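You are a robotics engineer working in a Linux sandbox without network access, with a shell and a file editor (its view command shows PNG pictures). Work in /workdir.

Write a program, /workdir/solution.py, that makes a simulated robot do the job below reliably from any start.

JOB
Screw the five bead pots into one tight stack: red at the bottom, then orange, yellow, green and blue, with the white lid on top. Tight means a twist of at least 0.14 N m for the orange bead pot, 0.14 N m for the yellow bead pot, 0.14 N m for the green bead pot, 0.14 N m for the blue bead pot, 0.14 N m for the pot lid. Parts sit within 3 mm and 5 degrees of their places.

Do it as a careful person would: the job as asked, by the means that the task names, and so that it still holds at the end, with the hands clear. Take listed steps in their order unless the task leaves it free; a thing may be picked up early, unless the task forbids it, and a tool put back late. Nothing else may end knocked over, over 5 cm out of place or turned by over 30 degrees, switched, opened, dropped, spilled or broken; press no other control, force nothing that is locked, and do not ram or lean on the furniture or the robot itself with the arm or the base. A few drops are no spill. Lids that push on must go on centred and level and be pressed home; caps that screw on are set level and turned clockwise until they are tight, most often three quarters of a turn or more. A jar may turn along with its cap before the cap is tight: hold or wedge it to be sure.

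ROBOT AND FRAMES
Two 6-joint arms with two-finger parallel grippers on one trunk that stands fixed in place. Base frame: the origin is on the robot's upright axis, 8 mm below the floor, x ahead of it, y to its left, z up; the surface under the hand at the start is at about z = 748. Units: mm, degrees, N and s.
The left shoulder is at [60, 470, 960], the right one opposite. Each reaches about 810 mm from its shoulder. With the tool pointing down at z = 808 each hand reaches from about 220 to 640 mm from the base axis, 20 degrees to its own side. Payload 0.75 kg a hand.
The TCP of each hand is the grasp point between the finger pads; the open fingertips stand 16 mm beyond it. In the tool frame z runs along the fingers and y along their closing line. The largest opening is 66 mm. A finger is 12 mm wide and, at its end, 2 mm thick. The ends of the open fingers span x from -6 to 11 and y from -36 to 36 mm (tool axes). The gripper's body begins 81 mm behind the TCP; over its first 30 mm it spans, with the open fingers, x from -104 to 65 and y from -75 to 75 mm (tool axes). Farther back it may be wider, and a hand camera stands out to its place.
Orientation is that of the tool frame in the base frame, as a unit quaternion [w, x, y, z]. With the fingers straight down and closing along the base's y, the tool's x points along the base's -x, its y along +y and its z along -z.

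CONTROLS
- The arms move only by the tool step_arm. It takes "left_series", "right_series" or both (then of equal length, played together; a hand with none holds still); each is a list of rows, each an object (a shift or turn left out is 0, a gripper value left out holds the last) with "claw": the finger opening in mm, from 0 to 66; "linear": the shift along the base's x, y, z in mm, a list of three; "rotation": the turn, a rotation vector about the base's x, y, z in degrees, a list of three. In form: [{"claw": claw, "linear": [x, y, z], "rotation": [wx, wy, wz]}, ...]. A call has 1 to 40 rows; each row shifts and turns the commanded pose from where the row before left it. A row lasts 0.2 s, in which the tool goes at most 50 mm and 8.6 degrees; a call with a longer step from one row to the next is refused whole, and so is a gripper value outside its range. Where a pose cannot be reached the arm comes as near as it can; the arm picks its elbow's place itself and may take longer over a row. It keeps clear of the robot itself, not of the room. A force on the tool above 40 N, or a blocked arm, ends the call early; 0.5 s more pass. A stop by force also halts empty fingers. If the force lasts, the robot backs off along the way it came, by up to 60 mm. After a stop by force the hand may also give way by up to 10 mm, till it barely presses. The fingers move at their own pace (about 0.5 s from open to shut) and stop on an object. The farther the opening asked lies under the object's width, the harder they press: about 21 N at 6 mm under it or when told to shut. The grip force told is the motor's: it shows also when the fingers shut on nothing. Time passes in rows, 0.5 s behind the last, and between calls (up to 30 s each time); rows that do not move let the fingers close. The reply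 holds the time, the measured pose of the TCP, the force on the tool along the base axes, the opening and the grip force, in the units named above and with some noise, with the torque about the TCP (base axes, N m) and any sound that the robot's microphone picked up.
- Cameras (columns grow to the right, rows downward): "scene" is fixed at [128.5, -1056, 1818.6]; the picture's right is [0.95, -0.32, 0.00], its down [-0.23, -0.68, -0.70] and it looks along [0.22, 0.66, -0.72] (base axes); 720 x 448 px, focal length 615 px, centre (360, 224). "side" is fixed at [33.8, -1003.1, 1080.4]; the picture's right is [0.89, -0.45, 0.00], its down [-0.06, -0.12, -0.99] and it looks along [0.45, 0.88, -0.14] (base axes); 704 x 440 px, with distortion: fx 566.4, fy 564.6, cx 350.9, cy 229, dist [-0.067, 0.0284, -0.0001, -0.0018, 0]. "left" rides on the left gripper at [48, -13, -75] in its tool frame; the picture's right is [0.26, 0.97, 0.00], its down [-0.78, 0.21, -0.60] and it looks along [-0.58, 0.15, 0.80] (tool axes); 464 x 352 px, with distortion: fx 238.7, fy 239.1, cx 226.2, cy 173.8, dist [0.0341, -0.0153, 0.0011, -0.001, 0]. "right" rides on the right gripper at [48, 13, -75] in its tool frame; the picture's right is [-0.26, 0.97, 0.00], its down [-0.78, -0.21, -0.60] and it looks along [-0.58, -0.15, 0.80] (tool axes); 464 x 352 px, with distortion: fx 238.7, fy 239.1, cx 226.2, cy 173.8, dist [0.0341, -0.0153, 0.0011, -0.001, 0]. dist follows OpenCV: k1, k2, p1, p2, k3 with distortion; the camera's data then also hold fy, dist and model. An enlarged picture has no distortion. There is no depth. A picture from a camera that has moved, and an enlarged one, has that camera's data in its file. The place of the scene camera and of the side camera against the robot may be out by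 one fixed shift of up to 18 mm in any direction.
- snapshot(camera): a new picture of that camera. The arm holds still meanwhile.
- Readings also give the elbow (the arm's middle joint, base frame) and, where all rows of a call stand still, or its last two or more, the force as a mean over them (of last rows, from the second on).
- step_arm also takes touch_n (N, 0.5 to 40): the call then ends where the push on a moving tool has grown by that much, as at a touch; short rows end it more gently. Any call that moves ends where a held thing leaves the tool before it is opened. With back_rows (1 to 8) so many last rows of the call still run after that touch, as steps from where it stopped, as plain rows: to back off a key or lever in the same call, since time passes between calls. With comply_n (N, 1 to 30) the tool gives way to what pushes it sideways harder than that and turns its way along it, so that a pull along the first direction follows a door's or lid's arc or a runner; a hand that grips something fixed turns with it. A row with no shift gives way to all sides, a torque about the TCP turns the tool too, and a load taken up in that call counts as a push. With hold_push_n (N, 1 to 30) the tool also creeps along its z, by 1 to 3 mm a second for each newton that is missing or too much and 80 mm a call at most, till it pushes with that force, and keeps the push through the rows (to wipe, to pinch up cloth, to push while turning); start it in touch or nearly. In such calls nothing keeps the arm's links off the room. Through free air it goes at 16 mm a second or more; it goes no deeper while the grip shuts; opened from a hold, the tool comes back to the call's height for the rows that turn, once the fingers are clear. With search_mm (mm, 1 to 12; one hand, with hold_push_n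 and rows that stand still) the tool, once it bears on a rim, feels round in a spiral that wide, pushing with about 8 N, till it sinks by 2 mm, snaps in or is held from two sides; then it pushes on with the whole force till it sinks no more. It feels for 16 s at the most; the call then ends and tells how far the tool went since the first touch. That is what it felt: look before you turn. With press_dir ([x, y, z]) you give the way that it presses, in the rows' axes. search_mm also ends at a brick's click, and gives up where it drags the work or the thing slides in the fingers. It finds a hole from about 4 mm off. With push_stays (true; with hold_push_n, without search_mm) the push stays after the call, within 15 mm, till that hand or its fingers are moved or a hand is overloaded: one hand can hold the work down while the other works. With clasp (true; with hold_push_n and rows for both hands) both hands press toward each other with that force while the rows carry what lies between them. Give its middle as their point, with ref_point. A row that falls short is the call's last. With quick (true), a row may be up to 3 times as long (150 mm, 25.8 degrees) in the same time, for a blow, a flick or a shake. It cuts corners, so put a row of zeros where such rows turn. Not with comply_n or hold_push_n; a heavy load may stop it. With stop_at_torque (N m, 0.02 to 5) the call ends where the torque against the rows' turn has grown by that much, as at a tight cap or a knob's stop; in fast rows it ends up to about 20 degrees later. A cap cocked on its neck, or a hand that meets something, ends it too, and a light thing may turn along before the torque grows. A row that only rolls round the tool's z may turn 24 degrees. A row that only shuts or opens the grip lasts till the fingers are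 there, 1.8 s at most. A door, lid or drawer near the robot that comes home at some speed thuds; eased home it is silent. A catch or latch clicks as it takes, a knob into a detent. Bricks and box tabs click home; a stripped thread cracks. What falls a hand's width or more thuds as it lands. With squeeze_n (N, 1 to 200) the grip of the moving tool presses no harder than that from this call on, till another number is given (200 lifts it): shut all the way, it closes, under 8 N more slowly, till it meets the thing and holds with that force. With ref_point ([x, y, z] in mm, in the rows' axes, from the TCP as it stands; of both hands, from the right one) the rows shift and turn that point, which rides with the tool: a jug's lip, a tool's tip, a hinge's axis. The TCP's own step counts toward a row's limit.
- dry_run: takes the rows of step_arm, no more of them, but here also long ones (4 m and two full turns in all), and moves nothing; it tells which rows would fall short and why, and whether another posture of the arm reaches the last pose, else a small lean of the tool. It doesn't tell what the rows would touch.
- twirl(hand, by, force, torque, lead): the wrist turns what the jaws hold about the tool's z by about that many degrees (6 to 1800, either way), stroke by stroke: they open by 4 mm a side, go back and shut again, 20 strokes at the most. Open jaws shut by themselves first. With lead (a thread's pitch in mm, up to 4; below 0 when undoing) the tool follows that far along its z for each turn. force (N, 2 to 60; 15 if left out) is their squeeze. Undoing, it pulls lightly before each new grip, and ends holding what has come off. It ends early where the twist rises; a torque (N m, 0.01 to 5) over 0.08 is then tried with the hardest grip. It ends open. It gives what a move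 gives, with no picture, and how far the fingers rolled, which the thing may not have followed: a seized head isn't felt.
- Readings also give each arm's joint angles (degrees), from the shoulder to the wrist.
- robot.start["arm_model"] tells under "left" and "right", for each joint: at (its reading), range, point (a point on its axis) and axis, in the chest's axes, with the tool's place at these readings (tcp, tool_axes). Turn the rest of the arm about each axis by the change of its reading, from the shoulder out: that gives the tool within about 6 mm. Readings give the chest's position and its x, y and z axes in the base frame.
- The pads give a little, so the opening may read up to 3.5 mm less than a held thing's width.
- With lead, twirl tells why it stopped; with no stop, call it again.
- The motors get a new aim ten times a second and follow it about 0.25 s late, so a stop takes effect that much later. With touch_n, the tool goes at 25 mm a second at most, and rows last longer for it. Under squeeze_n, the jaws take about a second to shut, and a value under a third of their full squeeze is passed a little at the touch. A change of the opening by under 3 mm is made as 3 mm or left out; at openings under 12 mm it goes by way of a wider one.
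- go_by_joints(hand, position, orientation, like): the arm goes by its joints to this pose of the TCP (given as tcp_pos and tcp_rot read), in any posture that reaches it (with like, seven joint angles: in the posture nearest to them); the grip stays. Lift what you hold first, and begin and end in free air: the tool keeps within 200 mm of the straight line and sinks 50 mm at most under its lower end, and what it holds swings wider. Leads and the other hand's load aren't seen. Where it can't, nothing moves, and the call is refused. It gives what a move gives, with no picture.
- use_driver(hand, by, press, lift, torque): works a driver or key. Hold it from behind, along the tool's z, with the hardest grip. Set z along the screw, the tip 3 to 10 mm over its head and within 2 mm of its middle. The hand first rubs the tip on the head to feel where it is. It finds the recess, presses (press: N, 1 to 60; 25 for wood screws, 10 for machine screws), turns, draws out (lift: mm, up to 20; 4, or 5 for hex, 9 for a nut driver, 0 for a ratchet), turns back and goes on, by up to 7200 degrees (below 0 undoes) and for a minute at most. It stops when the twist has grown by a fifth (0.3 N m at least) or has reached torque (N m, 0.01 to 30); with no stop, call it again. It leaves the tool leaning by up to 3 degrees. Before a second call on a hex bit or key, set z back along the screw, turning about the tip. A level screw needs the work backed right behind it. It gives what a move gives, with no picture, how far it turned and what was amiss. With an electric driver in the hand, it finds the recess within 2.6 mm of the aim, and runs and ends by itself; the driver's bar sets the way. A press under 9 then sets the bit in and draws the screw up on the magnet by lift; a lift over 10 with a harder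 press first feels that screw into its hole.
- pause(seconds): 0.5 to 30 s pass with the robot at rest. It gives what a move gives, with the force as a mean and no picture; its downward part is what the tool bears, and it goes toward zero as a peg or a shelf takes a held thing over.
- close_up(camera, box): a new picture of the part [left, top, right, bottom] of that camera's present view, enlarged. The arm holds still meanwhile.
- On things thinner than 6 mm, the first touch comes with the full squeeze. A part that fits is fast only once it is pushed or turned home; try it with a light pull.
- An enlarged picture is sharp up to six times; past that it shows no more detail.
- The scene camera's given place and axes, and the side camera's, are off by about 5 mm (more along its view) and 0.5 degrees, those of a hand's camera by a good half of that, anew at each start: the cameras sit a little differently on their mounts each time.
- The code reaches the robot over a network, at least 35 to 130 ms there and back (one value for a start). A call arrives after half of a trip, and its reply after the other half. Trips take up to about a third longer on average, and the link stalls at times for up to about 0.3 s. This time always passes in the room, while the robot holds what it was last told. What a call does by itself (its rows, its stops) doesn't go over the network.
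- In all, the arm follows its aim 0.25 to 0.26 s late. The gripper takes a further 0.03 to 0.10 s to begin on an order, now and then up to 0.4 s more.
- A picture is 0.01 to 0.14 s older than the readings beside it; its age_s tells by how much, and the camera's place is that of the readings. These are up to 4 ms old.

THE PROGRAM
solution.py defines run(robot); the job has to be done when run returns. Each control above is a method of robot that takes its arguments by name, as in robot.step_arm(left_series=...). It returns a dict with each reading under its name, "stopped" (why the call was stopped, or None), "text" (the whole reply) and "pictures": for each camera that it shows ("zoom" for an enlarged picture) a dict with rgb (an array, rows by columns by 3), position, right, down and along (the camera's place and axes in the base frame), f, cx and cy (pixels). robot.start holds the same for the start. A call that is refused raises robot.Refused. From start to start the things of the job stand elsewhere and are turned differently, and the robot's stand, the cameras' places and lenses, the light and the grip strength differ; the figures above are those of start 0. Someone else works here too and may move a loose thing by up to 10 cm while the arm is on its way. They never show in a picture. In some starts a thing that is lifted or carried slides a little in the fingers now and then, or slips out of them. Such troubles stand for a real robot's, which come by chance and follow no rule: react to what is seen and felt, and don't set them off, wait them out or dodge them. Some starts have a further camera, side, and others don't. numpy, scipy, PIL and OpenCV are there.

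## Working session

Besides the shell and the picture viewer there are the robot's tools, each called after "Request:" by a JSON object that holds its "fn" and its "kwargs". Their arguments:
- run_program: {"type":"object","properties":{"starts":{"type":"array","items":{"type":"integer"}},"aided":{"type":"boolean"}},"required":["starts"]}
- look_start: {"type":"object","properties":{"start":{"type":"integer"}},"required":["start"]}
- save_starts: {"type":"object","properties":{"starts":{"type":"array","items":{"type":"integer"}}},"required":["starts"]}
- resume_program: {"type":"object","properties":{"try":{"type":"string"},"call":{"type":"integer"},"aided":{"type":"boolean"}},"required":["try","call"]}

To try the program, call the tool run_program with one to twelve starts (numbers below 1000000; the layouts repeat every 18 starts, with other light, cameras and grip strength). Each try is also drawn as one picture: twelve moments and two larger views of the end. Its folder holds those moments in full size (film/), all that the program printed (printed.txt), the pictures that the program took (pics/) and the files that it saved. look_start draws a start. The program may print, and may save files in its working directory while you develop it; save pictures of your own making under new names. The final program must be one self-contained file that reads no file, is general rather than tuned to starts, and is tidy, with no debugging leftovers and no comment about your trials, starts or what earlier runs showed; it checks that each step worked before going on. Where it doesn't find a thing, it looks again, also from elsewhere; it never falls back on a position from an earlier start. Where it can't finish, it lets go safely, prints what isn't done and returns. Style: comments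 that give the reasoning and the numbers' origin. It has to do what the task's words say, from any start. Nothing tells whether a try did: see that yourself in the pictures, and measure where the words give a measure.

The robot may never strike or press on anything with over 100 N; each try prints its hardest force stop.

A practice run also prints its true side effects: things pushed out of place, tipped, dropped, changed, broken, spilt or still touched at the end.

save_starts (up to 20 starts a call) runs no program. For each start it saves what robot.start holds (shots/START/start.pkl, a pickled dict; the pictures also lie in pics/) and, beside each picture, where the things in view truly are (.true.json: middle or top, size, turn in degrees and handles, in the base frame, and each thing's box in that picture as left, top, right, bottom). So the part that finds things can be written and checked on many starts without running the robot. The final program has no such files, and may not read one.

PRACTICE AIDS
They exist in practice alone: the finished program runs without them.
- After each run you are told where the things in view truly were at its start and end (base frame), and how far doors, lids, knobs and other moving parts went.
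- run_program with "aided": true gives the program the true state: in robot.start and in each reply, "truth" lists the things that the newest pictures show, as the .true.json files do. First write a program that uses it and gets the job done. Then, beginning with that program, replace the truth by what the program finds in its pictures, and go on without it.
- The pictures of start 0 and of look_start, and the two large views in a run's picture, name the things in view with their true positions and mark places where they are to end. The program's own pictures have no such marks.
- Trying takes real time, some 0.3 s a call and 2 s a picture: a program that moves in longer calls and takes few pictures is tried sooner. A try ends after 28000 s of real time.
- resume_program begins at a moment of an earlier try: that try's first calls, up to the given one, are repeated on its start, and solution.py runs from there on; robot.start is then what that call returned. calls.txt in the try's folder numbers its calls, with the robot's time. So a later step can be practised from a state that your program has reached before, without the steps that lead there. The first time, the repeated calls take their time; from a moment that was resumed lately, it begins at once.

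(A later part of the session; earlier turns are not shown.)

Request:
{"fn": "run_program", "kwargs": {"starts": [2,3,6,7], "aided": true}}

```text
start 2: the program ran to its end; ended at 1481 s after 1080 calls; force stops 0; side effects: none; picture: runs/030_start2/film.png
truly, at the start (base frame, mm): red bead pot middle [516.0, 19.0, 770.0], turned -93.0 degrees; orange bead pot middle [544.0, -183.0, 770.0], turned -93.0 degrees; yellow bead pot middle [493.0, 141.0, 770.0], turned -93.0 degrees; green bead pot middle [479.0, -99.0, 770.0], turned -93.0 degrees; blue bead pot middle [567.0, 216.0, 770.0], turned -93.0 degrees; pot lid middle [571.0, -59.0, 759.0], turned -93.0 degrees; bead pot board middle [516.0, 19.0, 749.0], turned -93.0 degrees
truly, at the end (base frame, mm): red bead pot middle [335.0, -9.0, 762.0], turned 147.0 degrees; orange bead pot middle [335.0, -9.0, 790.0], turned 129.0 degrees; yellow bead pot middle [452.0, 163.0, 770.0], turned -109.0 degrees; green bead pot middle [479.0, -99.0, 770.0], turned -93.0 degrees; blue bead pot middle [567.0, 216.0, 770.0], turned -93.0 degrees; pot lid middle [571.0, -59.0, 759.0], turned -93.0 degrees
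Trying again: dropped orange.
Trying again: dropped yellow.
Trying again: the yellow pot has slipped.
Gave up: too many attempts at the yellow pot.
Not screwed tight in the stack: yellow pot, green pot, blue pot, lid.

start 3: the program ran to its end; ended at 857 s after 614 calls; force stops 0; side effects: none; picture: runs/030_start3/film.png
truly, at the start (base frame, mm): red bead pot middle [521.0, -4.0, 774.0], turned -94.0 degrees; orange bead pot middle [547.0, -206.0, 774.0], turned -94.0 degrees; yellow bead pot middle [500.0, 118.0, 774.0], turned -94.0 degrees; green bead pot middle [483.0, -121.0, 774.0], turned -94.0 degrees; blue bead pot middle [575.0, 193.0, 774.0], turned -94.0 degrees; pot lid middle [575.0, -83.0, 763.0], turned -94.0 degrees; brass rod middle [366.0, -887.0, 816.0], turned -95.0 degrees; brass rod middle [361.0, -935.0, 816.0], turned -95.0 degrees; rod block middle [361.0, -935.0, 766.0], turned -95.0 degrees; slate foot middle [250.0, -924.0, 770.0], turned -95.0 degrees; brass rod middle [357.0, -982.0, 816.0], turned -95.0 degrees; sun catcher board middle [250.0, -924.0, 753.0], turned -95.0 degrees; bead pot board middle [521.0, -4.0, 753.0], turned -94.0 degrees
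truly, at the end (base frame, mm): red bead pot middle [362.0, 71.0, 766.0], turned -110.0 degrees; orange bead pot middle [350.0, -94.0, 766.0], turned -12.0 degrees; yellow bead pot middle [500.0, 118.0, 774.0], turned -94.0 degrees; green bead pot middle [483.0, -121.0, 774.0], turned -94.0 degrees; blue bead pot middle [575.0, 193.0, 774.0], turned -94.0 degrees; pot lid middle [575.0, -83.0, 763.0], turned -94.0 degrees
Trying again: the right hand cannot reach [-164.   39.   70.  136.    0.].
Trying again: the right hand cannot reach [-162.   65.   64. -160.    0.].
Trying again: the right hand cannot reach [-161.   66.   63. -160.    0.].
Trying again: the right hand cannot reach [-161.   67.   64. -160.    0.].
Trying again: the right hand cannot reach [-162.   66.   65. -160.    0.].
Trying again: the right hand cannot reach [-162.   66.   63. -160.    0.].
Trying again: the right hand cannot reach [-162.   65.   63. -160.    0.].
Trying again: the right hand cannot reach [-161.   66.   64. -160.    0.].
Trying again: the right hand cannot reach [-161.   66.   63. -160.    0.].
Gave up: too many attempts at the orange pot.
Not screwed tight in the stack: orange pot, yellow pot, green pot, blue pot, lid.

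start 6: the program ran to its end; ended at 1637 s after 787 calls; force stops 0; side effects: none; picture: runs/030_start6/film.png
truly, at the start (base frame, mm): red bead pot middle [523.0, 2.0, 761.0], turned -86.0 degrees; orange bead pot middle [578.0, -195.0, 761.0], turned -86.0 degrees; yellow bead pot middle [485.0, 119.0, 761.0], turned -86.0 degrees; green bead pot middle [502.0, -120.0, 761.0], turned -86.0 degrees; blue bead pot middle [549.0, 204.0, 761.0], turned -86.0 degrees; pot lid middle [589.0, -69.0, 750.0], turned -86.0 degrees; bead pot board middle [523.0, 2.0, 740.0], turned -86.0 degrees
truly, at the end (base frame, mm): red bead pot middle [347.0, 1.0, 753.0], turned -105.0 degrees; orange bead pot middle [220.0, -401.0, 761.0], turned -120.0 degrees; yellow bead pot middle [485.0, 119.0, 761.0], turned -86.0 degrees; green bead pot middle [502.0, -120.0, 761.0], turned -86.0 degrees; blue bead pot middle [549.0, 204.0, 761.0], turned -86.0 degrees; pot lid middle [589.0, -69.0, 750.0], turned -86.0 degrees
Trying again: dropped orange.
Trying again: the orange pot is nowhere to be seen.
Trying again: the orange pot is nowhere to be seen.
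Trying again: the orange pot is nowhere to be seen.
Trying again: the orange pot is nowhere to be seen.
Trying again: the orange pot is nowhere to be seen.
Trying again: the orange pot is nowhere to be seen.
Trying again: the orange pot is nowhere to be seen.
Gave up: too many attempts at the orange pot.
Not screwed tight in the stack: orange pot, yellow pot, green pot, blue pot, lid.

start 7: the program ran to its end; ended at 875 s after 583 calls; force stops 0; side effects: none; picture: runs/030_start7/film.png
truly, at the start (base frame, mm): red bead pot middle [504.0, 18.0, 764.0], turned -85.0 degrees; orange bead pot middle [563.0, -177.0, 764.0], turned -85.0 degrees; yellow bead pot middle [463.0, 135.0, 764.0], turned -85.0 degrees; green bead pot middle [486.0, -104.0, 764.0], turned -85.0 degrees; blue bead pot middle [525.0, 221.0, 764.0], turned -85.0 degrees; pot lid middle [571.0, -51.0, 753.0], turned -85.0 degrees; bead pot board middle [504.0, 18.0, 743.0], turned -85.0 degrees
truly, at the end (base frame, mm): red bead pot middle [345.0, 97.0, 756.0], turned -98.0 degrees; orange bead pot middle [360.0, -67.0, 756.0], turned -62.0 degrees; yellow bead pot middle [463.0, 135.0, 764.0], turned -85.0 degrees; green bead pot middle [485.0, -104.0, 764.0], turned -85.0 degrees; blue bead pot middle [525.0, 221.0, 764.0], turned -85.0 degrees; pot lid middle [571.0, -51.0, 753.0], turned -85.0 degrees
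Trying again: the right hand cannot reach [-152.  -72.   65. -148.   40.].
Trying again: the right hand cannot reach [-151.   94.   64. -160.    0.].
Trying again: the right hand cannot reach [-150.   95.   64. -160.    0.].
Trying again: the right hand cannot reach [-150.   95.   63. -160.    0.].
Trying again: the right hand cannot reach [-149.   95.   64. -160.    0.].
Trying again: the right hand cannot reach [-150.   95.   64. -160.    0.].
Trying again: the right hand cannot reach [-151.   95.   64. -160.    0.].
Trying again: the right hand cannot reach [-150.   95.   64. -160.    0.].
Trying again: the right hand cannot reach [-150.   96.   63. -160.    0.].
Trying again: the right hand cannot reach [-150.   95.   64. -160.    0.].
Gave up: too many attempts at the orange pot.
Not screwed tight in the stack: orange pot, yellow pot, green pot, blue pot, lid.
```

```bash
cd /workdir && cat build.sh && wc -l src/*.py dev/*.py | tail -40 && cat src/10_head.py src/20_arm.py
```

```text
cat src/*.py dev/harness.py > solution.py; python3 -m py_compile solution.py
    28 dev/a8.py
    45 dev/a9.py
    60 dev/arm0.py
    32 dev/b1.py
    11 dev/b2.py
    29 dev/b3.py
     8 dev/b4.py
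    15 dev/b5.py
     9 dev/b6.py
     9 dev/b7.py
     6 dev/b8.py
    10 dev/c1.py
    15 dev/c2.py
    22 dev/c3.py
     9 dev/c4.py
     4 dev/c5.py
    17 dev/c6.py
    14 dev/c7.py
    11 dev/c8.py
     8 dev/c9.py
    16 dev/drop.py
    21 dev/e1.py
    15 dev/e2.py
    32 dev/e3.py
    18 dev/e4.py
    25 dev/e5.py
    35 dev/e6.py
    19 dev/e7.py
    19 dev/e8.py
    31 dev/harness.py
    25 dev/kin.py
    62 dev/lib0.py
    12 dev/locs.py
    18 dev/off.py
    35 dev/rim.py
     6 dev/sub.py
    19 dev/sum.py
    30 dev/vis0.py
    28 dev/x1.py
  2171 total
"""Screw five bead pots and their lid into one tight stack."""
import copy
import itertools

import cv2
import numpy as np
from scipy.ndimage import gaussian_filter1d, uniform_filter1d
from scipy.optimize import differential_evolution, least_squares
from scipy.spatial.transform import Rotation

X, Y, Z = np.eye(3)
TOOL_DOWN = np.diag([-1.0, 1.0, -1.0])
OPEN = 66  # the fingers' largest opening

# The kit's measures (mm).
POTS = ("red", "orange", "yellow", "green", "blue")
PARTS = POTS + ("lid",)
RADIUS = 25.0
POT_HEIGHT, LID_HEIGHT = 34.0, 12.0
BAND_HEIGHT = 10.0
STOREY = 28.2
FELT_HALF = np.array([102.0, 272.0])
RIM_WIDTH = BOARD_HEIGHT = 8.0


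class Trouble(Exception):
    """A step did not work out."""


def name(part):
    return "lid" if part == "lid" else f"{part} pot"


def height_of(part):
    return LID_HEIGHT if part == "lid" else POT_HEIGHT


def wrap(degrees):
    return (degrees + 180) % 360 - 180


def turn(axis, degrees):
    """Matrix of a turn about a unit axis."""
    return Rotation.from_rotvec(np.multiply(axis, degrees), degrees=True).as_matrix()


def flat_distance(a, b):
    return float(np.hypot(a[0] - b[0], a[1] - b[1]))


def unit(vectors):
    return vectors / np.linalg.norm(vectors, axis=-1, keepdims=True)


class Link:
    """The robot's controls, keeping the newest readings."""

    def __init__(self, robot):
        self.robot = robot
        self.now = dict(robot.start)

    def call(self, control, **arguments):
        try:
            reply = getattr(self.robot, control)(**arguments)
        except self.robot.Refused as refusal:
            raise Trouble(f"{control} was refused: {refusal}") from None
        self.now.update(reply)
        return reply


class Chain:
    """An arm's kinematics as its motors tell them: base frame, six angles in degrees."""

    USED = [0, 1, 3, 4, 5, 6]  # the third of the seven listed joints is fixed

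    def __init__(self, start, hand):
        model = start["arm_model"][hand]
        chest, axes = np.array(start["chest position"]), np.array(start["chest axes"])
        self.at = np.array(model["at"])[self.USED]
        self.limits = np.array(model["range"])[self.USED]
        self.points = chest + np.array(model["point"])[self.USED] @ axes
        self.axes = np.array(model["axis"])[self.USED] @ axes
        self.axes /= np.linalg.norm(self.axes, axis=1, keepdims=True)
        self.tcp = chest + np.array(model["tcp"]) @ axes
        self.tool = Rotation.from_matrix((np.array(model["tool_axes"]) @ axes).T).as_matrix()

    def forward(self, q):
        """Position and axes of the tool, and the Jacobian (per radian)."""
        rotation, shift = np.eye(3), np.zeros(3)
        axes, points = [], []
        for axis, point, step in zip(self.axes, self.points, turn(self.axes, (q - self.at)[:, None])):
            axes.append(rotation @ axis)
            points.append(rotation @ point + shift)
            shift = shift + rotation @ (point - step @ point)
            rotation = rotation @ step
        position = rotation @ self.tcp + shift
        jacobian = np.hstack([np.cross(axes, position - np.array(points)), axes]).T
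        return position, rotation @ self.tool, jacobian

    def inverse(self, position, axes, q):
        """Angles near q that give this pose, and how far they miss it (mm)."""
        weight = np.array([1, 1, 1, 200, 200, 200])  # a radian counts as the hand's length
        for _ in range(60):
            p, r, jacobian = self.forward(q)
            miss = np.r_[position - p, Rotation.from_matrix(axes @ r.T).as_rotvec()] * weight
            if np.linalg.norm(miss) < 1e-3:
                break
            j = jacobian * weight[:, None]
            step = np.linalg.solve(j.T @ j + 4 * np.eye(6), j.T @ miss)
            q = q + np.degrees(step) * min(1, 0.3 / np.abs(step).max())
        return q, np.linalg.norm(miss)


class Errors:
    """What separates an arm's readings from the truth, and where it finds the board."""

    # Expected sizes: offsets of the five joints after the waist (deg; the waist's merges with the
    # board's place), bending of shoulder and elbow under weight (deg), shift of the hand (mm), turn
    # of the camera on its mount (deg); then the board's x, y, z and yaw, which are all but free.
    SPREAD = np.array([1, 1, 3, 3, 3, 1.5, 1.5, 0.4, 0.4, 0.4, 0.3, 0.3, 0.3, 1e6, 1e6, 1e6, 1e6])

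    def __init__(self, values, mount_shift=(0, 0, 0)):
        self.values = values
        self.mount_shift, self.mount_turn = np.array(mount_shift), turn(values[10:13], 1)
        self.board, self.board_axes = values[13:16], turn(Z, values[16])

    def offsets(self, q):
        """True angles less read ones. The levers are counted from a middling posture."""
        upper, fore = np.sin(np.radians([q[1], q[1] + q[2]]))
        offsets = np.r_[0, self.values[:5]]
        offsets[1:3] += self.values[5:7] * [upper + 0.7 * fore - 1.2, fore - 0.9]
        return offsets

    def to_board(self, position):
        return (position - self.board) @ self.board_axes

    def to_base(self, position):
        return self.board + self.board_axes @ position

    def tool_pose(self, chain, q):
        """The tool's true position and axes in the board frame."""
        position, axes, _ = chain.forward(q + self.offsets(q))
        return self.to_board(position + axes @ self.values[7:10]), self.board_axes.T @ axes


class Arm:
    """Moves one arm by its true pose in the board frame.

    A stance is (x, y, z, twist, lean): the TCP, the hand's clockwise turn seen from above (0 with
    its camera toward the shoulder) and how far the fingers lean away from the camera's side. The
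    fingers always close along a level line.
    """

    FRICTION = np.array([0.28, 0.7, 0.35, 0.05, 0.08, 0.3])  # a joint stops this short (deg)
    STIFFNESS = np.array([43, 265, 227, 10.4, 37.1, 10.4])  # of the joints (N m per radian)
    CLOSE_ENOUGH = np.array([0.06, 0.07, 0.1, 0.2, 0.2, 0.3])  # each about 0.6 mm at the TCP

    def __init__(self, link, hand):
        self.link, self.hand = link, hand
        self.side = 1 if hand == "left" else -1
        self.chain = Chain(link.robot.start, hand)
        self.roll_sign = np.sign(self.chain.axes[5] @ self.chain.tool[:, 2])
        self.errors = Errors(np.zeros(len(Errors.SPREAD)))
        self.friction = np.tile(self.FRICTION, (3, 1))  # learnt as it goes; row 1 forward, row -1 back
        self.aim = None  # the joint angles last commanded
        self.stance = None
        self.whole_view = None
        self.idle = 0  # the torque that the last joint's friction alone shows

    def read(self, name):
        return np.array(self.link.now[f"{self.hand}_{name}"], float)

    def angles(self):
        """The joint angles, refined by the TCP's reading, which is told more finely."""
        axes = Rotation.from_quat(self.read("tcp_rot"), scalar_first=True).as_matrix()
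        return self.chain.inverse(self.read("tcp_pos"), axes, self.read("joint angles")[Chain.USED])[0]

    def pose(self):
        return self.errors.tool_pose(self.chain, self.angles())

    def shoulder(self):
        return self.errors.to_board(self.chain.points[1])

    def heading(self, position):
        """Direction from the shoulder to a place (deg)."""
        out = position[:2] - self.shoulder()[:2]
        return np.degrees(np.arctan2(out[1], out[0]))

    def twist_toward(self, position, direction):
        """The twist at which the camera looks in a direction (deg from x), as far as the wrist allows."""
        return np.clip(wrap(self.heading(position) - direction), -160, 160)

    def park(self):
        """A place high up before the shoulder, out of the other arm's way."""
        return self.errors.to_board(np.array([280, 400 * self.side, 980]))

    def axes_at(self, stance):
        return turn(Z, self.heading(stance) - stance[3]) @ turn(Y, -stance[4]) @ TOOL_DOWN

    def solve(self, stance, spare=0):
        """The angles to be read in a stance, or None unless it is in reach with `spare` degrees left over."""
        position = self.errors.to_base(stance[:3])
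        out = position - self.chain.points[1]
        waist = np.degrees(np.arctan2(out[1], out[0])) * self.chain.axes[0, 2]
        pitch = 70 - stance[4] if stance[4] < 50 else -35  # a hand lying nearly flat bends the wrist back
        seed = np.array([waist, 35, 145 - stance[4] - pitch, 0, pitch, self.roll_sign * stance[3]])
        q, miss = self.chain.inverse(position, self.errors.board_axes @ self.axes_at(stance), seed)
        q = q - self.errors.offsets(q - self.errors.offsets(q))
        inside = np.minimum(q - self.chain.limits[:, 0], self.chain.limits[:, 1] - q).min() > 2 + spare
        return q if miss < 0.1 and inside and q[2] > 15 + 4 * spare else None  # a straight elbow is singular

    @staticmethod
    def sag(q):
        """What shoulder and elbow must be told in addition to bear the arm's weight (deg)."""
        return np.array([0, -0.5 - 1.25 * np.sin(np.radians(q[1])), -0.35, 0, 0, 0])

    def jump(self, aim):
        """Command these angles by go_by_joints, the one control that sets the aim absolutely."""
        position, axes, _ = self.chain.forward(aim)
        self.link.call("go_by_joints", hand=self.hand, position=position.tolist(),
                       orientation=Rotation.from_matrix(axes).as_quat(scalar_first=True).tolist(),
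                       like=np.insert(aim, 2, 0).tolist())
        self.aim = aim

    def swing(self, position, twist, lean):
        """Go to a stance by the joints, which can change the wrist's posture. For free air only."""
        self.stance = np.r_[position, twist, lean].astype(float)
        q = self.solve(self.stance)
        if q is None:
            raise Trouble(f"the {self.hand} hand cannot reach {np.round(self.stance)}")
        self.jump(q + self.sag(q))

    def take_stance(self):
        """Adopt the stance that the arm is in."""
        position, axes = self.pose()
        ahead = np.cross(axes[:, 1], Z)
        twist = self.heading(position) - np.degrees(np.arctan2(ahead[1], ahead[0]))
        self.stance = np.r_[position, wrap(twist), np.degrees(np.arcsin(axes[:, 2] @ ahead))]

    def drive(self, aims):
        """Command a series of joint angles, one a row."""
        poses = [self.chain.forward(q)[:2] for q in [self.aim, *aims]]
        rows = [{"linear": (p1 - p0).tolist(),
                 "rotation": Rotation.from_matrix(r1 @ r0.T).as_rotvec(degrees=True).tolist()}
                for (p0, r0), (p1, r1) in zip(poses, poses[1:])]
        self.aim = aims[-1]
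        for first in range(0, len(rows), 40):
            reply = self.link.call("step_arm", **{f"{self.hand}_series": rows[first:first + 40]})
            if reply["stopped"] or "out of reach" in reply["text"]:
                self.aim = self.angles()  # a stop leaves the robot's aim where the arm is
                self.take_stance()
                raise Trouble(f"the {self.hand} arm: {reply['stopped'] or 'out of reach'}")

    def follow(self, path):
        """Make the joints pass through these angles, leading each by its friction."""
        start = last = self.angles()
        way, aims, joints = np.zeros(6, int), [], range(6)
        for q in path:
            moves = np.abs(q - last) > self.CLOSE_ENOUGH
            way[moves] = np.sign(q - last)[moves]
            lead = way * self.friction[way, joints]
            if not aims:  # take up the slack first
                aims.append(np.r_[(start + self.sag(start) + lead)[:3], self.aim[3:]])
            last = np.where(moves, q, last)
            aims.append(q + self.sag(q) + lead)
        self.drive(aims)
        # Short moves are the ones that must end well, so the leads are learnt from them.
        short = np.abs(last - start) < 1.5
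        self.friction[way, joints] += 0.3 * short * way * np.clip(q - self.angles(), -0.3, 0.3)
        self.friction = np.clip(self.friction, 0.3 * self.FRICTION, 2 * self.FRICTION)
        # Left with its whole lead a joint would creep on at the next tremor. The jump also mends
        # the robot's own aim, which fast rows leave a few millimetres off.
        self.rest_at(self.aim - 0.7 * lead)

    def rest_at(self, aim):
        """Set an aim close by: absolutely if the robot allows it there, else by a row."""
        try:
            self.jump(aim)
        except Trouble:
            note("REFUSED")
            self.drive([aim])

    def move(self, position, twist=None, lean=None, step=25.0):
        """Go straight to a stance, at most `step` mm a row, easing in and out."""
        goal = np.r_[position, self.stance[3] if twist is None else twist,
                     self.stance[4] if lean is None else lean]
        way = goal - self.stance
        length, angle = np.linalg.norm(way[:3]), np.hypot(*way[3:])
        # 8 degrees a row at most, of which the waist's swing takes up to one for every 4 mm.
        parts = np.linspace(0, 1, int(1.5 * max(length / step, (angle + length / 4) / 8)) + 3)[1:]
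        path = [self.solve(self.stance + way * t * t * (3 - 2 * t)) for t in parts]
        if any(q is None for q in path):
            raise Trouble(f"the {self.hand} hand cannot reach {np.round(goal)}")
        self.stance = goal
        self.follow(path)

    def settle(self, position, step=4.0):
        """Move, and again until the miss is down to the wrist's tremor of about 1 mm."""
        for _ in range(8):
            self.move(position, step=step)
            miss = position - self.pose()[0]
            if np.hypot(*miss[:2]) < 1.2 and abs(miss[2]) < 1.0:
                break
        note("settle", _, self.pose()[0] - position, np.degrees(self.pose()[1][:2, 2]))

    def press_lead(self, q, force):
        """By how much the aims must lead the joints to press straight down, with no sideways push."""
        return np.degrees(-force * self.chain.forward(q)[2][2] / 1000 / self.STIFFNESS)

    def press(self, force):
        """Bear down where the hand is now; a force of 0 relaxes the arm."""
        q = self.angles()
        self.drive(list(np.linspace(self.aim, q + self.sag(q) + self.press_lead(q, force), 6)[1:]))
        if force > 5:
            # The arm gives under the load and bends the wrist, which would drag the stack along.
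            q = self.angles()
            missing = np.clip(force - self.read("ft_force")[2], -10, 10)
            self.drive([np.r_[(self.aim + self.press_lead(q, missing))[:3], (q + self.press_lead(q, force))[3:]]])
        self.stance[:3] = self.pose()[0]

    def roll(self, degrees):
        """Turn the last joint alone, clockwise seen from above, 15 degrees a row."""
        goal = self.aim + np.r_[np.zeros(5), self.roll_sign * degrees]
        self.stance[3] += degrees
        self.drive(list(np.linspace(self.aim, goal, int(abs(degrees) / 15) + 2)[1:]))

    def torques(self, count=5):
        """The twist against a clockwise turn, and the bending moment. Means, as a reading scatters by 0.03 N m."""
        readings = []
        for _ in range(count):
            self.link.call("pause", seconds=0.5)
            readings.append(self.read("moment"))
        moment = np.mean(readings, axis=0)
        return moment[2] - self.idle, np.hypot(*moment[:2])

    def grip(self, opening):
        self.link.call("step_arm", **{f"{self.hand}_series": [{"claw": opening}]})

    def holds(self):
        """Whether the fingers have stopped on something as wide as a part."""
        return abs(self.read("gripper_width") - 2 * RADIUS) < 8

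    def look(self, box=None):
        """A picture of the hand's camera, or an enlarged part of it."""
        if box is None:
            picture = self.link.call("snapshot", camera=self.hand)["pictures"][self.hand]
        else:
            picture = self.link.call("close_up", camera=self.hand, box=box)["pictures"]["zoom"]
        view = View(picture, self.chain, self.angles(), self.errors)
        if box is None:
            self.whole_view = view
        return view

    def zoom(self, *feet):
        """An enlarged picture of parts that stand at these places."""
        view = copy.copy(self.whole_view)
        view.q = self.angles()
        view.place(self.errors)
        pixels = view.project(np.concatenate([foot + 32 * spokes(X, 165, 12) + z * Z
                                              for foot in feet for z in (0, STOREY)]))
        low, high = np.maximum(pixels.min(0), 0), np.minimum(pixels.max(0), view.size)
        size = view.size // 8 * np.clip(np.ceil(8 * np.max((high - low) / view.size)), 3, 7)
        corner = np.clip((low + high - size) // 2, 0, view.size - size)
        return self.look([int(v) for v in (*corner, *(corner + size))])
```

```bash
cd /workdir && cat src/60_job.py
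```

```text
# ---------------------------------------------------------------------------------------------- the job

# Points on the open hand (tool frame) that must keep clear of the other parts: the backs of the
# fingers, which thicken by 0.45 mm a millimetre, the camera, and the body's front.
HAND_POINTS = np.array(
    [(x, side * (36 + 0.45 * (16 - z)), z) for z in (16, 0, -20, -45) for x in (0.35 * z - 7, 12) for side in (1, -1)]
    + [(60, y, -65) for y in (-25, 0, 25)]
    + [(x, y, -81) for x in (65, 20, -25, -65, -104) for y in (-75, -38, 0, 38, 75)])
PADS = 8 * Z  # the middle of the pads (tool frame)
HOVER = np.array([15, 0, -45])  # from a grip to where the camera shows the whole part (tool frame)
CARRY_HEIGHT = 12  # of a carried part's foot over the felt
BESIDE = 165  # this far from the stack, the hand's body (130 mm to its corners) can turn freely
STROKE = 160  # a screwing stroke runs from minus to plus this twist; the last joint ends at 175 deg

# A thread takes one and a half turns. Over its last 30 deg the twist rises from next to nothing to
# about 0.23 N m, and there it stops hard. The table holds the stack with 0.01 N m per newton on it.
SEATED = 0.08  # a twist that tells that this last stretch has begun (N m)
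LIGHT_PRESS, HARD_PRESS = 9, 28  # N


class Job:
    """Keeps track of the parts and takes them through the steps."""

    def __init__(self, robot):
        link = Link(robot)
        self.arms = [Arm(link, "left"), Arm(link, "right")]
        self.arm = None  # the one at work; the other is parked
        self.held = None  # the foot of the part that it holds, in its tool frame
        self.refuge = None  # where that part can be stood
        self.feet = {}  # where each part was last seen
        self.hues = {}
        self.stack = []  # the parts that are in place
        self.site = None

    # ---- getting about

    def top(self):
        return self.feet[self.stack[-1]][2] + height_of(self.stack[-1]) if self.stack else 0

    def on_stack(self, foot):
        return bool(self.stack) and flat_distance(foot, self.feet["red"]) < RADIUS

    def room(self, points, part):
        """Least distance from these points to the other parts."""
        return min(np.maximum(np.linalg.norm(points[..., :2] - foot[:2], axis=-1) - RADIUS,
                              points[..., 2] - foot[2] - height_of(other)).min()
                   for other, foot in self.feet.items() if other != part)

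    def fits(self, arm, stance, part, need):
        """Whether the open hand has `need` mm of room in a stance, and reaches it from above."""
        return (self.room(stance[:3] + HAND_POINTS @ arm.axes_at(stance).T, part) > need
                and all(arm.solve(stance + [0, 0, z, 0, 0], 4) is not None for z in (0, 45)))

    def travel(self, position, twist, lean=0):
        """Take the empty hand to a stance, high over all parts."""
        arm = self.arm

        def above(stance):
            stance = np.r_[stance[:2], max(stance[2], self.top() + POT_HEIGHT + 30), stance[3:]]
            for _ in range(20):  # the arm reaches less far high up
                if arm.solve(stance, 2) is None:
                    stance[:2] += 0.01 * (arm.shoulder() - stance[:3])[:2]
            return stance

        goal = np.r_[position, twist, lean]
        for stance in (above(arm.stance), above(goal), goal):
            if np.abs(stance - arm.stance).max() > 1:
                arm.move(stance[:3], *stance[3:], step=40)

    def use(self, arm):
        """Make this arm the one at work, parking the other."""
        if self.arm not in (arm, None):
            self.travel(self.arm.park(), 0)
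        self.arm = arm

    # ---- finding things

    def prepare(self):
        """Calibrate both arms, tell the parts apart, and choose the stack's site."""
        for arm in self.arms:
            arm.swing(arm.park(), 0, 0)
        for arm in self.arms:
            self.use(arm)
            for shift in (0, -40, 30):  # each new attempt looks from other places
                try:
                    for view in calibrate(arm, shift):
                        if not self.feet:
                            self.name_parts(view)
                    if self.feet or arm is self.arms[0]:
                        break
                except Trouble as trouble:
                    print(f"Looking again: {trouble}.")
            else:
                raise Trouble("the board with its six parts is not to be seen")
        # Both hands reach this place on the table pointing straight down, which on the board they do not.
        self.site = np.r_[self.arm.errors.to_board(340 * X)[:2], -BOARD_HEIGHT]
        self.site[0] = min(self.site[0], -FELT_HALF[0] - RIM_WIDTH - 2.4 * RADIUS)

    def name_parts(self, view):
        """Name the parts in a view that shows all. Hues shift, so red, orange and yellow go by their order."""
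        warm = [blob for blob in blobs(view, "orange") if -60 < blob[1] < 90][:3]
        others = [[blob for blob in blobs(view, part) if part == "lid" or abs(wrap(blob[1] - HUE[part])) < 35][:1]
                  for part in PARTS[3:]]
        found = sum(others, sorted(warm, key=lambda blob: blob[1]))
        if len(found) == len(PARTS) and all(flat_distance(a[0], b[0]) > 40
                                            for a, b in itertools.combinations(found, 2)):
            for part, (foot, hue) in zip(PARTS, found):
                self.feet[part], self.hues[part] = grounded(foot), hue
            note("parts", *self.feet.values(), *self.hues.values())

    def seen(self, part, foot):
        """Note where a part is. One pot of the stack tells where all of them are."""
        self.feet[part] = foot
        for storey, pot in enumerate(self.stack if part in self.stack else []):
            self.feet[pot] = grounded(foot) + storey * STOREY * Z

    def sight(self, part):
        """Look for a part from where the hand is."""
        height = STOREY * self.stack.index(part) if part in self.stack else 0
        for foot, hue in blobs(self.arm.look(), part, height):
            named = part == "lid" or part == min(POTS, key=lambda pot: abs(wrap(hue - self.hues[pot])))
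            if named and (part in self.stack or self.room(foot, part) > 10):
                self.seen(part, grounded(foot))
                note("sight", part, foot, hue)
                return True
        return False

    def search(self, part):
        """Find a part that is not where it was, looking from one place after another."""
        for *position, direction, lean in SURVEY:
            for arm in sorted(self.arms, key=lambda arm: arm is not self.arm):
                self.use(arm)
                place = np.array([position[0], position[1] * arm.side, max(position[2], self.top() + 70)])
                self.travel(place, arm.twist_toward(place, direction * arm.side), lean)
                if self.sight(part):
                    return
        raise Trouble(f"the {name(part)} is nowhere to be seen")

    # ---- taking and putting

    def grip_point(self, arm, part, twist, lean):
        """Where the TCP goes to grip a part: deep for carrying, less so where another pot is below it."""
        foot = self.feet[part]
        axes = arm.axes_at(np.r_[foot, twist, lean])
        if part == "lid":  # the fingertips' lowest corner stays 3 to 4 mm over its edge
            return foot + Z * ((4 if self.on_stack(foot) else 3) + lean / 10) - axes @ [0.5, 0, 16]
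        return foot + Z * (18 if self.on_stack(foot) else 14 + lean / 10) - axes @ PADS

    def plan(self, part, arms):
        """The arm, twist and lean with which to grip a part: as upright as reach and room allow."""
        arms = sorted(arms, key=lambda arm: flat_distance(arm.shoulder(), self.feet[part]))
        for need, lean, arm, twist in itertools.product((8, 2), (0, *range(10, 46, 5)), arms,
                                                        sorted(range(-STROKE, STROKE + 1, 20), key=abs)):
            if self.fits(arm, np.r_[self.grip_point(arm, part, twist, lean), twist, lean], part, need):
                return arm, twist, lean
        raise Trouble(f"neither hand can get at the {name(part)}")

    def approach(self, part, arms):
        """Bring a hand over a part, which someone may move meanwhile. False if it does not stand upright."""
        for attempt in range(3):
            if attempt == 2 or attempt == 1 and not self.sight(part):
                self.search(part)
            guess = self.feet[part]
            arm, twist, lean = self.plan(part, arms)
            note("pick", part, arm.hand, twist, lean)
            self.use(arm)
            point = self.grip_point(arm, part, twist, lean)
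            self.travel(point + arm.axes_at(np.r_[point, twist, lean]) @ HOVER, twist, lean)
            foot = locate(arm.zoom(guess), part, guess, 12, level=part == "lid" or not self.on_stack(guess))
            if foot is not None:
                self.seen(part, foot)
                return True
        return False

    def grasp(self, part, point):
        """Close the fingers on a part with the TCP at `point`."""
        arm = self.arm
        axes = arm.axes_at(np.r_[point, arm.stance[3:]])
        arm.move(point - 40 * axes[:, 2])
        arm.move(point - 5 * axes[:, 2], step=8)
        arm.settle(point)
        arm.grip(0)
        self.held, self.refuge = (self.feet[part] - point) @ axes, self.feet[part]
        if not arm.holds():
            raise Trouble(f"the fingers missed the {name(part)}")

    def take(self, part):
        """Grip the upright part that the hand is over."""
        self.grasp(part, self.grip_point(self.arm, part, *self.arm.stance[3:]))

    def held_foot(self):
        tcp, axes = self.arm.pose()
        return tcp + axes @ self.held

    def check_held(self, part, *others):
        """See how the part sits in the fingers; it may have slid down. The view also shows `others`."""
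        view = self.arm.zoom(self.held_foot(), *others)
        foot = locate(view, part, self.held_foot() - 3 * Z, 7, level=False)
        if foot is None or not self.arm.holds():
            raise Trouble(f"the {name(part)} has slipped")
        self.feet[part], self.held = foot, (foot - view.tcp) @ view.tool
        note("held", part, self.held, self.arm.read("gripper_width"), self.arm.read("gripper_force"))
        return view

    def carry(self, part, foot):
        """Carry the held part to just above a place: low, round the others, or if need be over them."""
        arm = self.arm
        twist, lean = arm.stance[3:]
        here, there = np.r_[self.feet[part][:2], CARRY_HEIGHT], np.r_[foot[:2], CARRY_HEIGHT]

        def stance(place):
            return np.r_[place - arm.axes_at(np.r_[place, twist, lean]) @ self.held, twist, lean]

        def cost(corner):
            """The way's length, in which a millimetre too close to another part counts as fifty."""
            way = np.concatenate([np.linspace(np.r_[end[:2], corner[2]], corner, 12)[1:] for end in (here, there)])
            hand = np.array([s[:3] + HAND_POINTS @ arm.axes_at(s).T for s in map(stance, way)])
            rim = way[:, None] + RADIUS * spokes(X, 165, 12) - 6 * Z
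            squeeze = max(8 - self.room(rim, part), 2 - self.room(hand, part), 0)
            return flat_distance(here, corner) + flat_distance(corner, there) + 5 * corner[2] + 50 * squeeze

        corners = [(here + there) / 2 + step
                   for step in itertools.product(range(-90, 91, 30), range(-120, 121, 30), (0, 36))]
        corner = next((c for c in sorted(corners, key=cost) if arm.solve(stance(c), 2) is not None), there)
        arm.move(stance(np.r_[here[:2], corner[2]])[:3], step=5)
        for place in (corner, np.r_[there[:2], corner[2]]):
            arm.move(stance(place)[:3])
        self.refuge = foot

    def let_go(self):
        """Open the hand and draw it back to where the camera shows the part."""
        arm = self.arm
        arm.press(0)
        arm.grip(OPEN)
        self.held = None
        arm.move(arm.stance[:3] + arm.axes_at(arm.stance) @ HOVER, step=10)

    def set_down(self, part):
        """Stand the held part on its refuge, unless it is down already, and let go."""
        arm = self.arm
        point = self.refuge - arm.axes_at(np.r_[self.refuge, arm.stance[3:]]) @ self.held
        if arm.stance[2] > point[2] + 2:
            arm.move(np.r_[point[:2], arm.stance[2]])
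            arm.move(point + 4 * Z, step=10)
            arm.move(point - 1.5 * Z, step=1.5)
        self.feet[part] = self.refuge
        self.let_go()

    def free_place(self, part, *leans):
        """The nearest free place on the felt where the hand fits with these leans, and from straight above."""
        places = [np.array([x, y, 0.0]) for x in range(-70, 71, 20) for y in range(-240, 241, 20)]
        angles = [(0, 0)] + [(self.arm.stance[3], lean) for lean in leans]
        for need, place in itertools.product((15, 3), sorted(places, key=lambda p: flat_distance(p, self.feet[part]))):
            if (self.room(place, part) > RADIUS + 2 * need and self.arm.solve(np.r_[place + 70 * Z, 0, 0], 8) is not None
                    and all(self.fits(self.arm, np.r_[place + 20 * Z, pair], part, need) for pair in angles)):
                return place
        raise Trouble("there is no free place on the board")

    def stand_up(self, pot):
        """Stand a pot that lies or leans after a fall on a free place. Upside down it takes two goes."""
        guess, views = self.feet[pot] + 20 * Z, []
        for twist in (-110, 0, 110):
            self.travel(np.r_[guess[:2], max(100, self.top() + POT_HEIGHT + 30)], twist)
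            views.append(self.arm.look())
        middle, tilt, direction = fit_pose(views, pot, guess)
        # The hand leans one way to grip and the other to let go; past 42 deg its body nears the ground.
        for lean, arm, sign in itertools.product((min(tilt / 2, 42), 20, 0, -20), self.arms[::self.arm.side], (1, -1)):
            twist = wrap(arm.heading(middle) - direction + 90 - 90 * sign)
            first, last = -sign * lean, sign * min(tilt - lean, 42)
            axes = arm.axes_at(np.r_[middle, twist, first])
            if self.fits(arm, np.r_[middle - axes @ PADS, twist, first], pot, 2):
                break
        else:
            raise Trouble(f"neither hand can get at the fallen {name(pot)}")
        note("STAND", arm.hand, twist, first, last)
        self.use(arm)
        self.travel(middle - 60 * axes[:, 2], twist, first)
        self.feet[pot] = grounded(middle)
        self.grasp(pot, middle - axes @ PADS)
        place = self.free_place(pot, first, last)
        self.carry(pot, place)
        pads = arm.axes_at(np.r_[place, twist, last]) @ PADS
        arm.move(place + 38 * Z - pads, twist, last)
        rest = np.radians(tilt - abs(last - first))  # it rocks upright by itself from up to 55 deg
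        arm.move(place + (POT_HEIGHT / 2 * abs(np.cos(rest)) + RADIUS * np.sin(rest)) * Z - pads, step=3)
        self.feet[pot] = place
        self.let_go()

    # ---- screwing

    def bring(self, part):
        """Raise the held part from beside the stack and go over it, with the wrist wound back."""
        arm, seat = self.arm, self.feet[self.stack[-1]]
        arm.roll(-STROKE - arm.stance[3])
        axes = arm.axes_at(np.r_[seat, -STROKE, 0])
        # 3 mm toward the camera's side, so that the held part does not hide the band below.
        over = seat + (POT_HEIGHT + 17) * Z - axes @ self.held + 3 * axes[:, 0]
        arm.move(np.r_[arm.stance[:2], over[2]])
        arm.move(over)

    def start_thread(self, part):
        """See to it that the held part sits in its thread, which catches within 2 mm and then centres it."""
        arm, below = self.arm, self.stack[-1]
        for _ in range(6):
            view = self.check_held(part, self.feet[below])
            seat = locate(view, below, self.feet[below], 5, cover=self.feet[part])
            note("SEAT", part, None if seat is None else seat - self.feet[below], None if seat is None else self.feet[part] - seat, truth=[part, below])
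            if seat is not None:
                self.seen(below, seat)
                self.refuge = seat + POT_HEIGHT * Z
            if self.feet[part][2] < self.top() + 5:
                if seat is not None and flat_distance(self.feet[part], seat) < 1.6:
                    return
                arm.press(0)
                arm.move(arm.stance[:3] + 7 * Z, step=2)
            point = self.feet[below] + POT_HEIGHT * Z - arm.axes_at(arm.stance) @ self.held
            arm.settle(point + 7 * Z)  # tremor and the error in height must not let it drag the stack
            arm.move(point - Z, step=1.5)
            arm.press(LIGHT_PRESS)
        raise Trouble(f"the {name(part)}'s thread does not catch")

    def release(self, part):
        """Let go of the part on top and look where the stack has got to."""
        foot, below = self.held_foot(), self.stack[-1]
        self.feet[part] = foot
        self.let_go()
        view = self.arm.zoom(foot, foot - STOREY * Z)
        if part == "lid":  # the band under it stands out much better
            found = locate(view, below, np.r_[foot[:2], self.feet[below][2]], 5, cover=foot)
        else:
            found = foot = locate(view, part, foot + 2 * Z, 7, level=False)
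        if found is None:
            raise Trouble(f"the {name(part)} is not seen on the stack")
        self.seen(below, found)
        self.feet[part] = self.feet[below] + np.clip(foot[2] - self.feet[below][2], STOREY, POT_HEIGHT) * Z
        note("MEASURE", part, foot - self.feet[below], truth=[part, below, "red"])

    def regrip(self, part):
        """Let go, wind the wrist back, and grip the part on top afresh."""
        self.release(part)
        self.arm.roll(-STROKE - self.arm.stance[3])
        self.take(part)
        self.start_thread(part)

    def inch(self):
        """Turn on to the stroke's end, the slower the tighter; yields each step's angle, twist and bending."""
        arm, step = self.arm, 3
        while arm.stance[3] + step < STROKE + 5:
            arm.roll(step)
            twist, bending = arm.torques()
            note("roll", arm.stance[3], twist, bending, arm.pose()[0] - arm.stance[:3], arm.read("ft_force"))
            yield step, twist, bending
            step = 12 if twist < SEATED else 5 if twist < 0.17 else 3

    def tighten_pot(self):
        """Turn the held pot tight while pressing the stack on the table. False if the stroke ends first."""
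        self.arm.press(HARD_PRESS)
        past = 0
        for step, twist, _ in self.inch():
            past += step * (twist > SEATED)
            if twist > 0.23 or past > 45:  # beyond this the stack only turns along
                return True
        return False

    def tighten_all(self):
        """Turn the held lid, and through it every thread, to the stop while the other hand holds the red pot."""
        helper = self.arms[self.arm is self.arms[0]]
        # It comes along the strip of table between the board and the robot. At a lean of 59 deg its
        # camera clears the table and its body the stack, and the pads are on the red pot alone.
        direction, foot = -90 * helper.side, self.feet["red"]

        def stance(back, up):
            position = foot + turn(Z, direction) @ [-back - 6, 0, up + 23.5]
            return position, helper.twist_toward(position, direction), 59

        helper.swing(*stance(150, 80))
        try:
            helper.move(*stance(45, 18))
            for back in (20, 0):
                found = locate(helper.zoom(foot, foot + STOREY * Z), "red", foot, 8, level=False, cover=foot + STOREY * Z)
                if found is None:
                    raise Trouble("the second hand does not see the red pot")
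                foot = found
                note("HOLD", foot - self.feet["red"], helper.read("ft_force"))
                helper.move(*stance(back, 0.3 * back), step=5)
                helper.settle(helper.stance[:3])
            helper.grip(0)
            if not helper.holds():
                raise Trouble("the second hand missed the red pot")
            helper.press(0)
            note("holding", helper.read("gripper_width"), helper.read("ft_force"), truth=PARTS)
            self.arm.press(3)
            for _, twist, bending in self.inch():
                # Bent between the hands, the threads bind with about 0.6 of the bending moment.
                twist -= 0.6 * bending
                # Weak fingers slip sooner, and then roll off sideways.
                if twist > 0.36 or flat_distance(self.arm.pose()[0], self.arm.stance) > 5:
                    return twist > 0.23
            return False
        finally:
            self.arm.press(0)
            helper.press(0)
            helper.grip(OPEN)
            helper.move(*stance(45, 18), step=8)
            helper.move(*stance(150, 80))
            helper.swing(helper.park(), 0, 0)

    def screw(self, part):
        """Screw the held part down, stroke by stroke. Under the light press nothing can be overtightened."""
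        self.arm.press(LIGHT_PRESS)
        self.arm.roll(STROKE - self.arm.stance[3])
        for _ in range(3):
            self.regrip(part)
            self.arm.press(LIGHT_PRESS)
            self.arm.roll(200)
            if part == "lid":
                self.regrip(part)
            if self.tighten_all() if part == "lid" else self.tighten_pot():
                return self.release(part)
        raise Trouble(f"the {name(part)} does not get tight")

    # ---- the whole

    def add(self, part):
        """One attempt to put a part in its place. It may end with the part merely stood on a handier spot."""
        arm, _, lean = self.plan(part, self.arms)
        # The hand first looks at the stack itself: the two arms' calibrations differ by some millimetres.
        if self.stack and not lean and not self.on_stack(self.feet[part]) and not self.approach(self.stack[-1], [arm]):
            raise Trouble("the stack does not stand")
        if not self.approach(part, self.arms):
            if part == "lid":
                raise Trouble("the lid does not lie flat")
            return self.stand_up(part)
        self.take(part)
        if part == "red":
            self.carry(part, self.site)
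            self.check_held(part)
            self.set_down(part)
            if not self.approach(part, self.arms):
                return self.stand_up(part)
        else:
            if not self.on_stack(self.feet[part]):
                lean, depth = self.arm.stance[4], self.held[2]
                self.carry(part, self.free_place(part, lean) if lean else self.feet["red"] + BESIDE * self.arm.side * Y)
                self.check_held(part)
                if lean or self.arm is not arm or self.held[2] > depth + (3 if part == "lid" else 6):
                    return self.set_down(part)  # to be gripped afresh, from straight above
                self.bring(part)
            self.start_thread(part)
            self.screw(part)
        self.stack.append(part)

    def recover(self, part):
        """After trouble, get the hand empty and clear, and note where to look for the part."""
        if self.held is None:
            return
        if self.arm.holds():
            return self.set_down(part)
        foot = self.held_foot()
        self.feet[part] = np.r_[foot[:2], self.top()] if self.on_stack(foot) else grounded(foot)
        note("LOST", part, foot)
        self.let_go()

    def work(self):
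        self.prepare()
        for part in PARTS:
            for _ in range(10):
                try:
                    self.recover(part)
                    self.add(part)
                except Trouble as trouble:
                    print(f"Trying again: {trouble}.")
                    note("TROUBLE", trouble)
                if part in self.stack:
                    break
            else:
                self.recover(part)
                raise Trouble(f"too many attempts at the {name(part)}")

    def withdraw(self):
        """Leave the hand open and parked."""
        if self.arm is not None:
            self.arm.grip(OPEN)
            self.use(None)


def run(robot):
    job = Job(robot)
    for step in (job.work, job.withdraw):
        try:
            step()
        except Trouble as trouble:
            print(f"Gave up: {trouble}.")
    missing = [name(part) for part in PARTS if part not in job.stack]
    print(f"Not screwed tight in the stack: {', '.join(missing)}." if missing else "The stack is complete and tight.")
```

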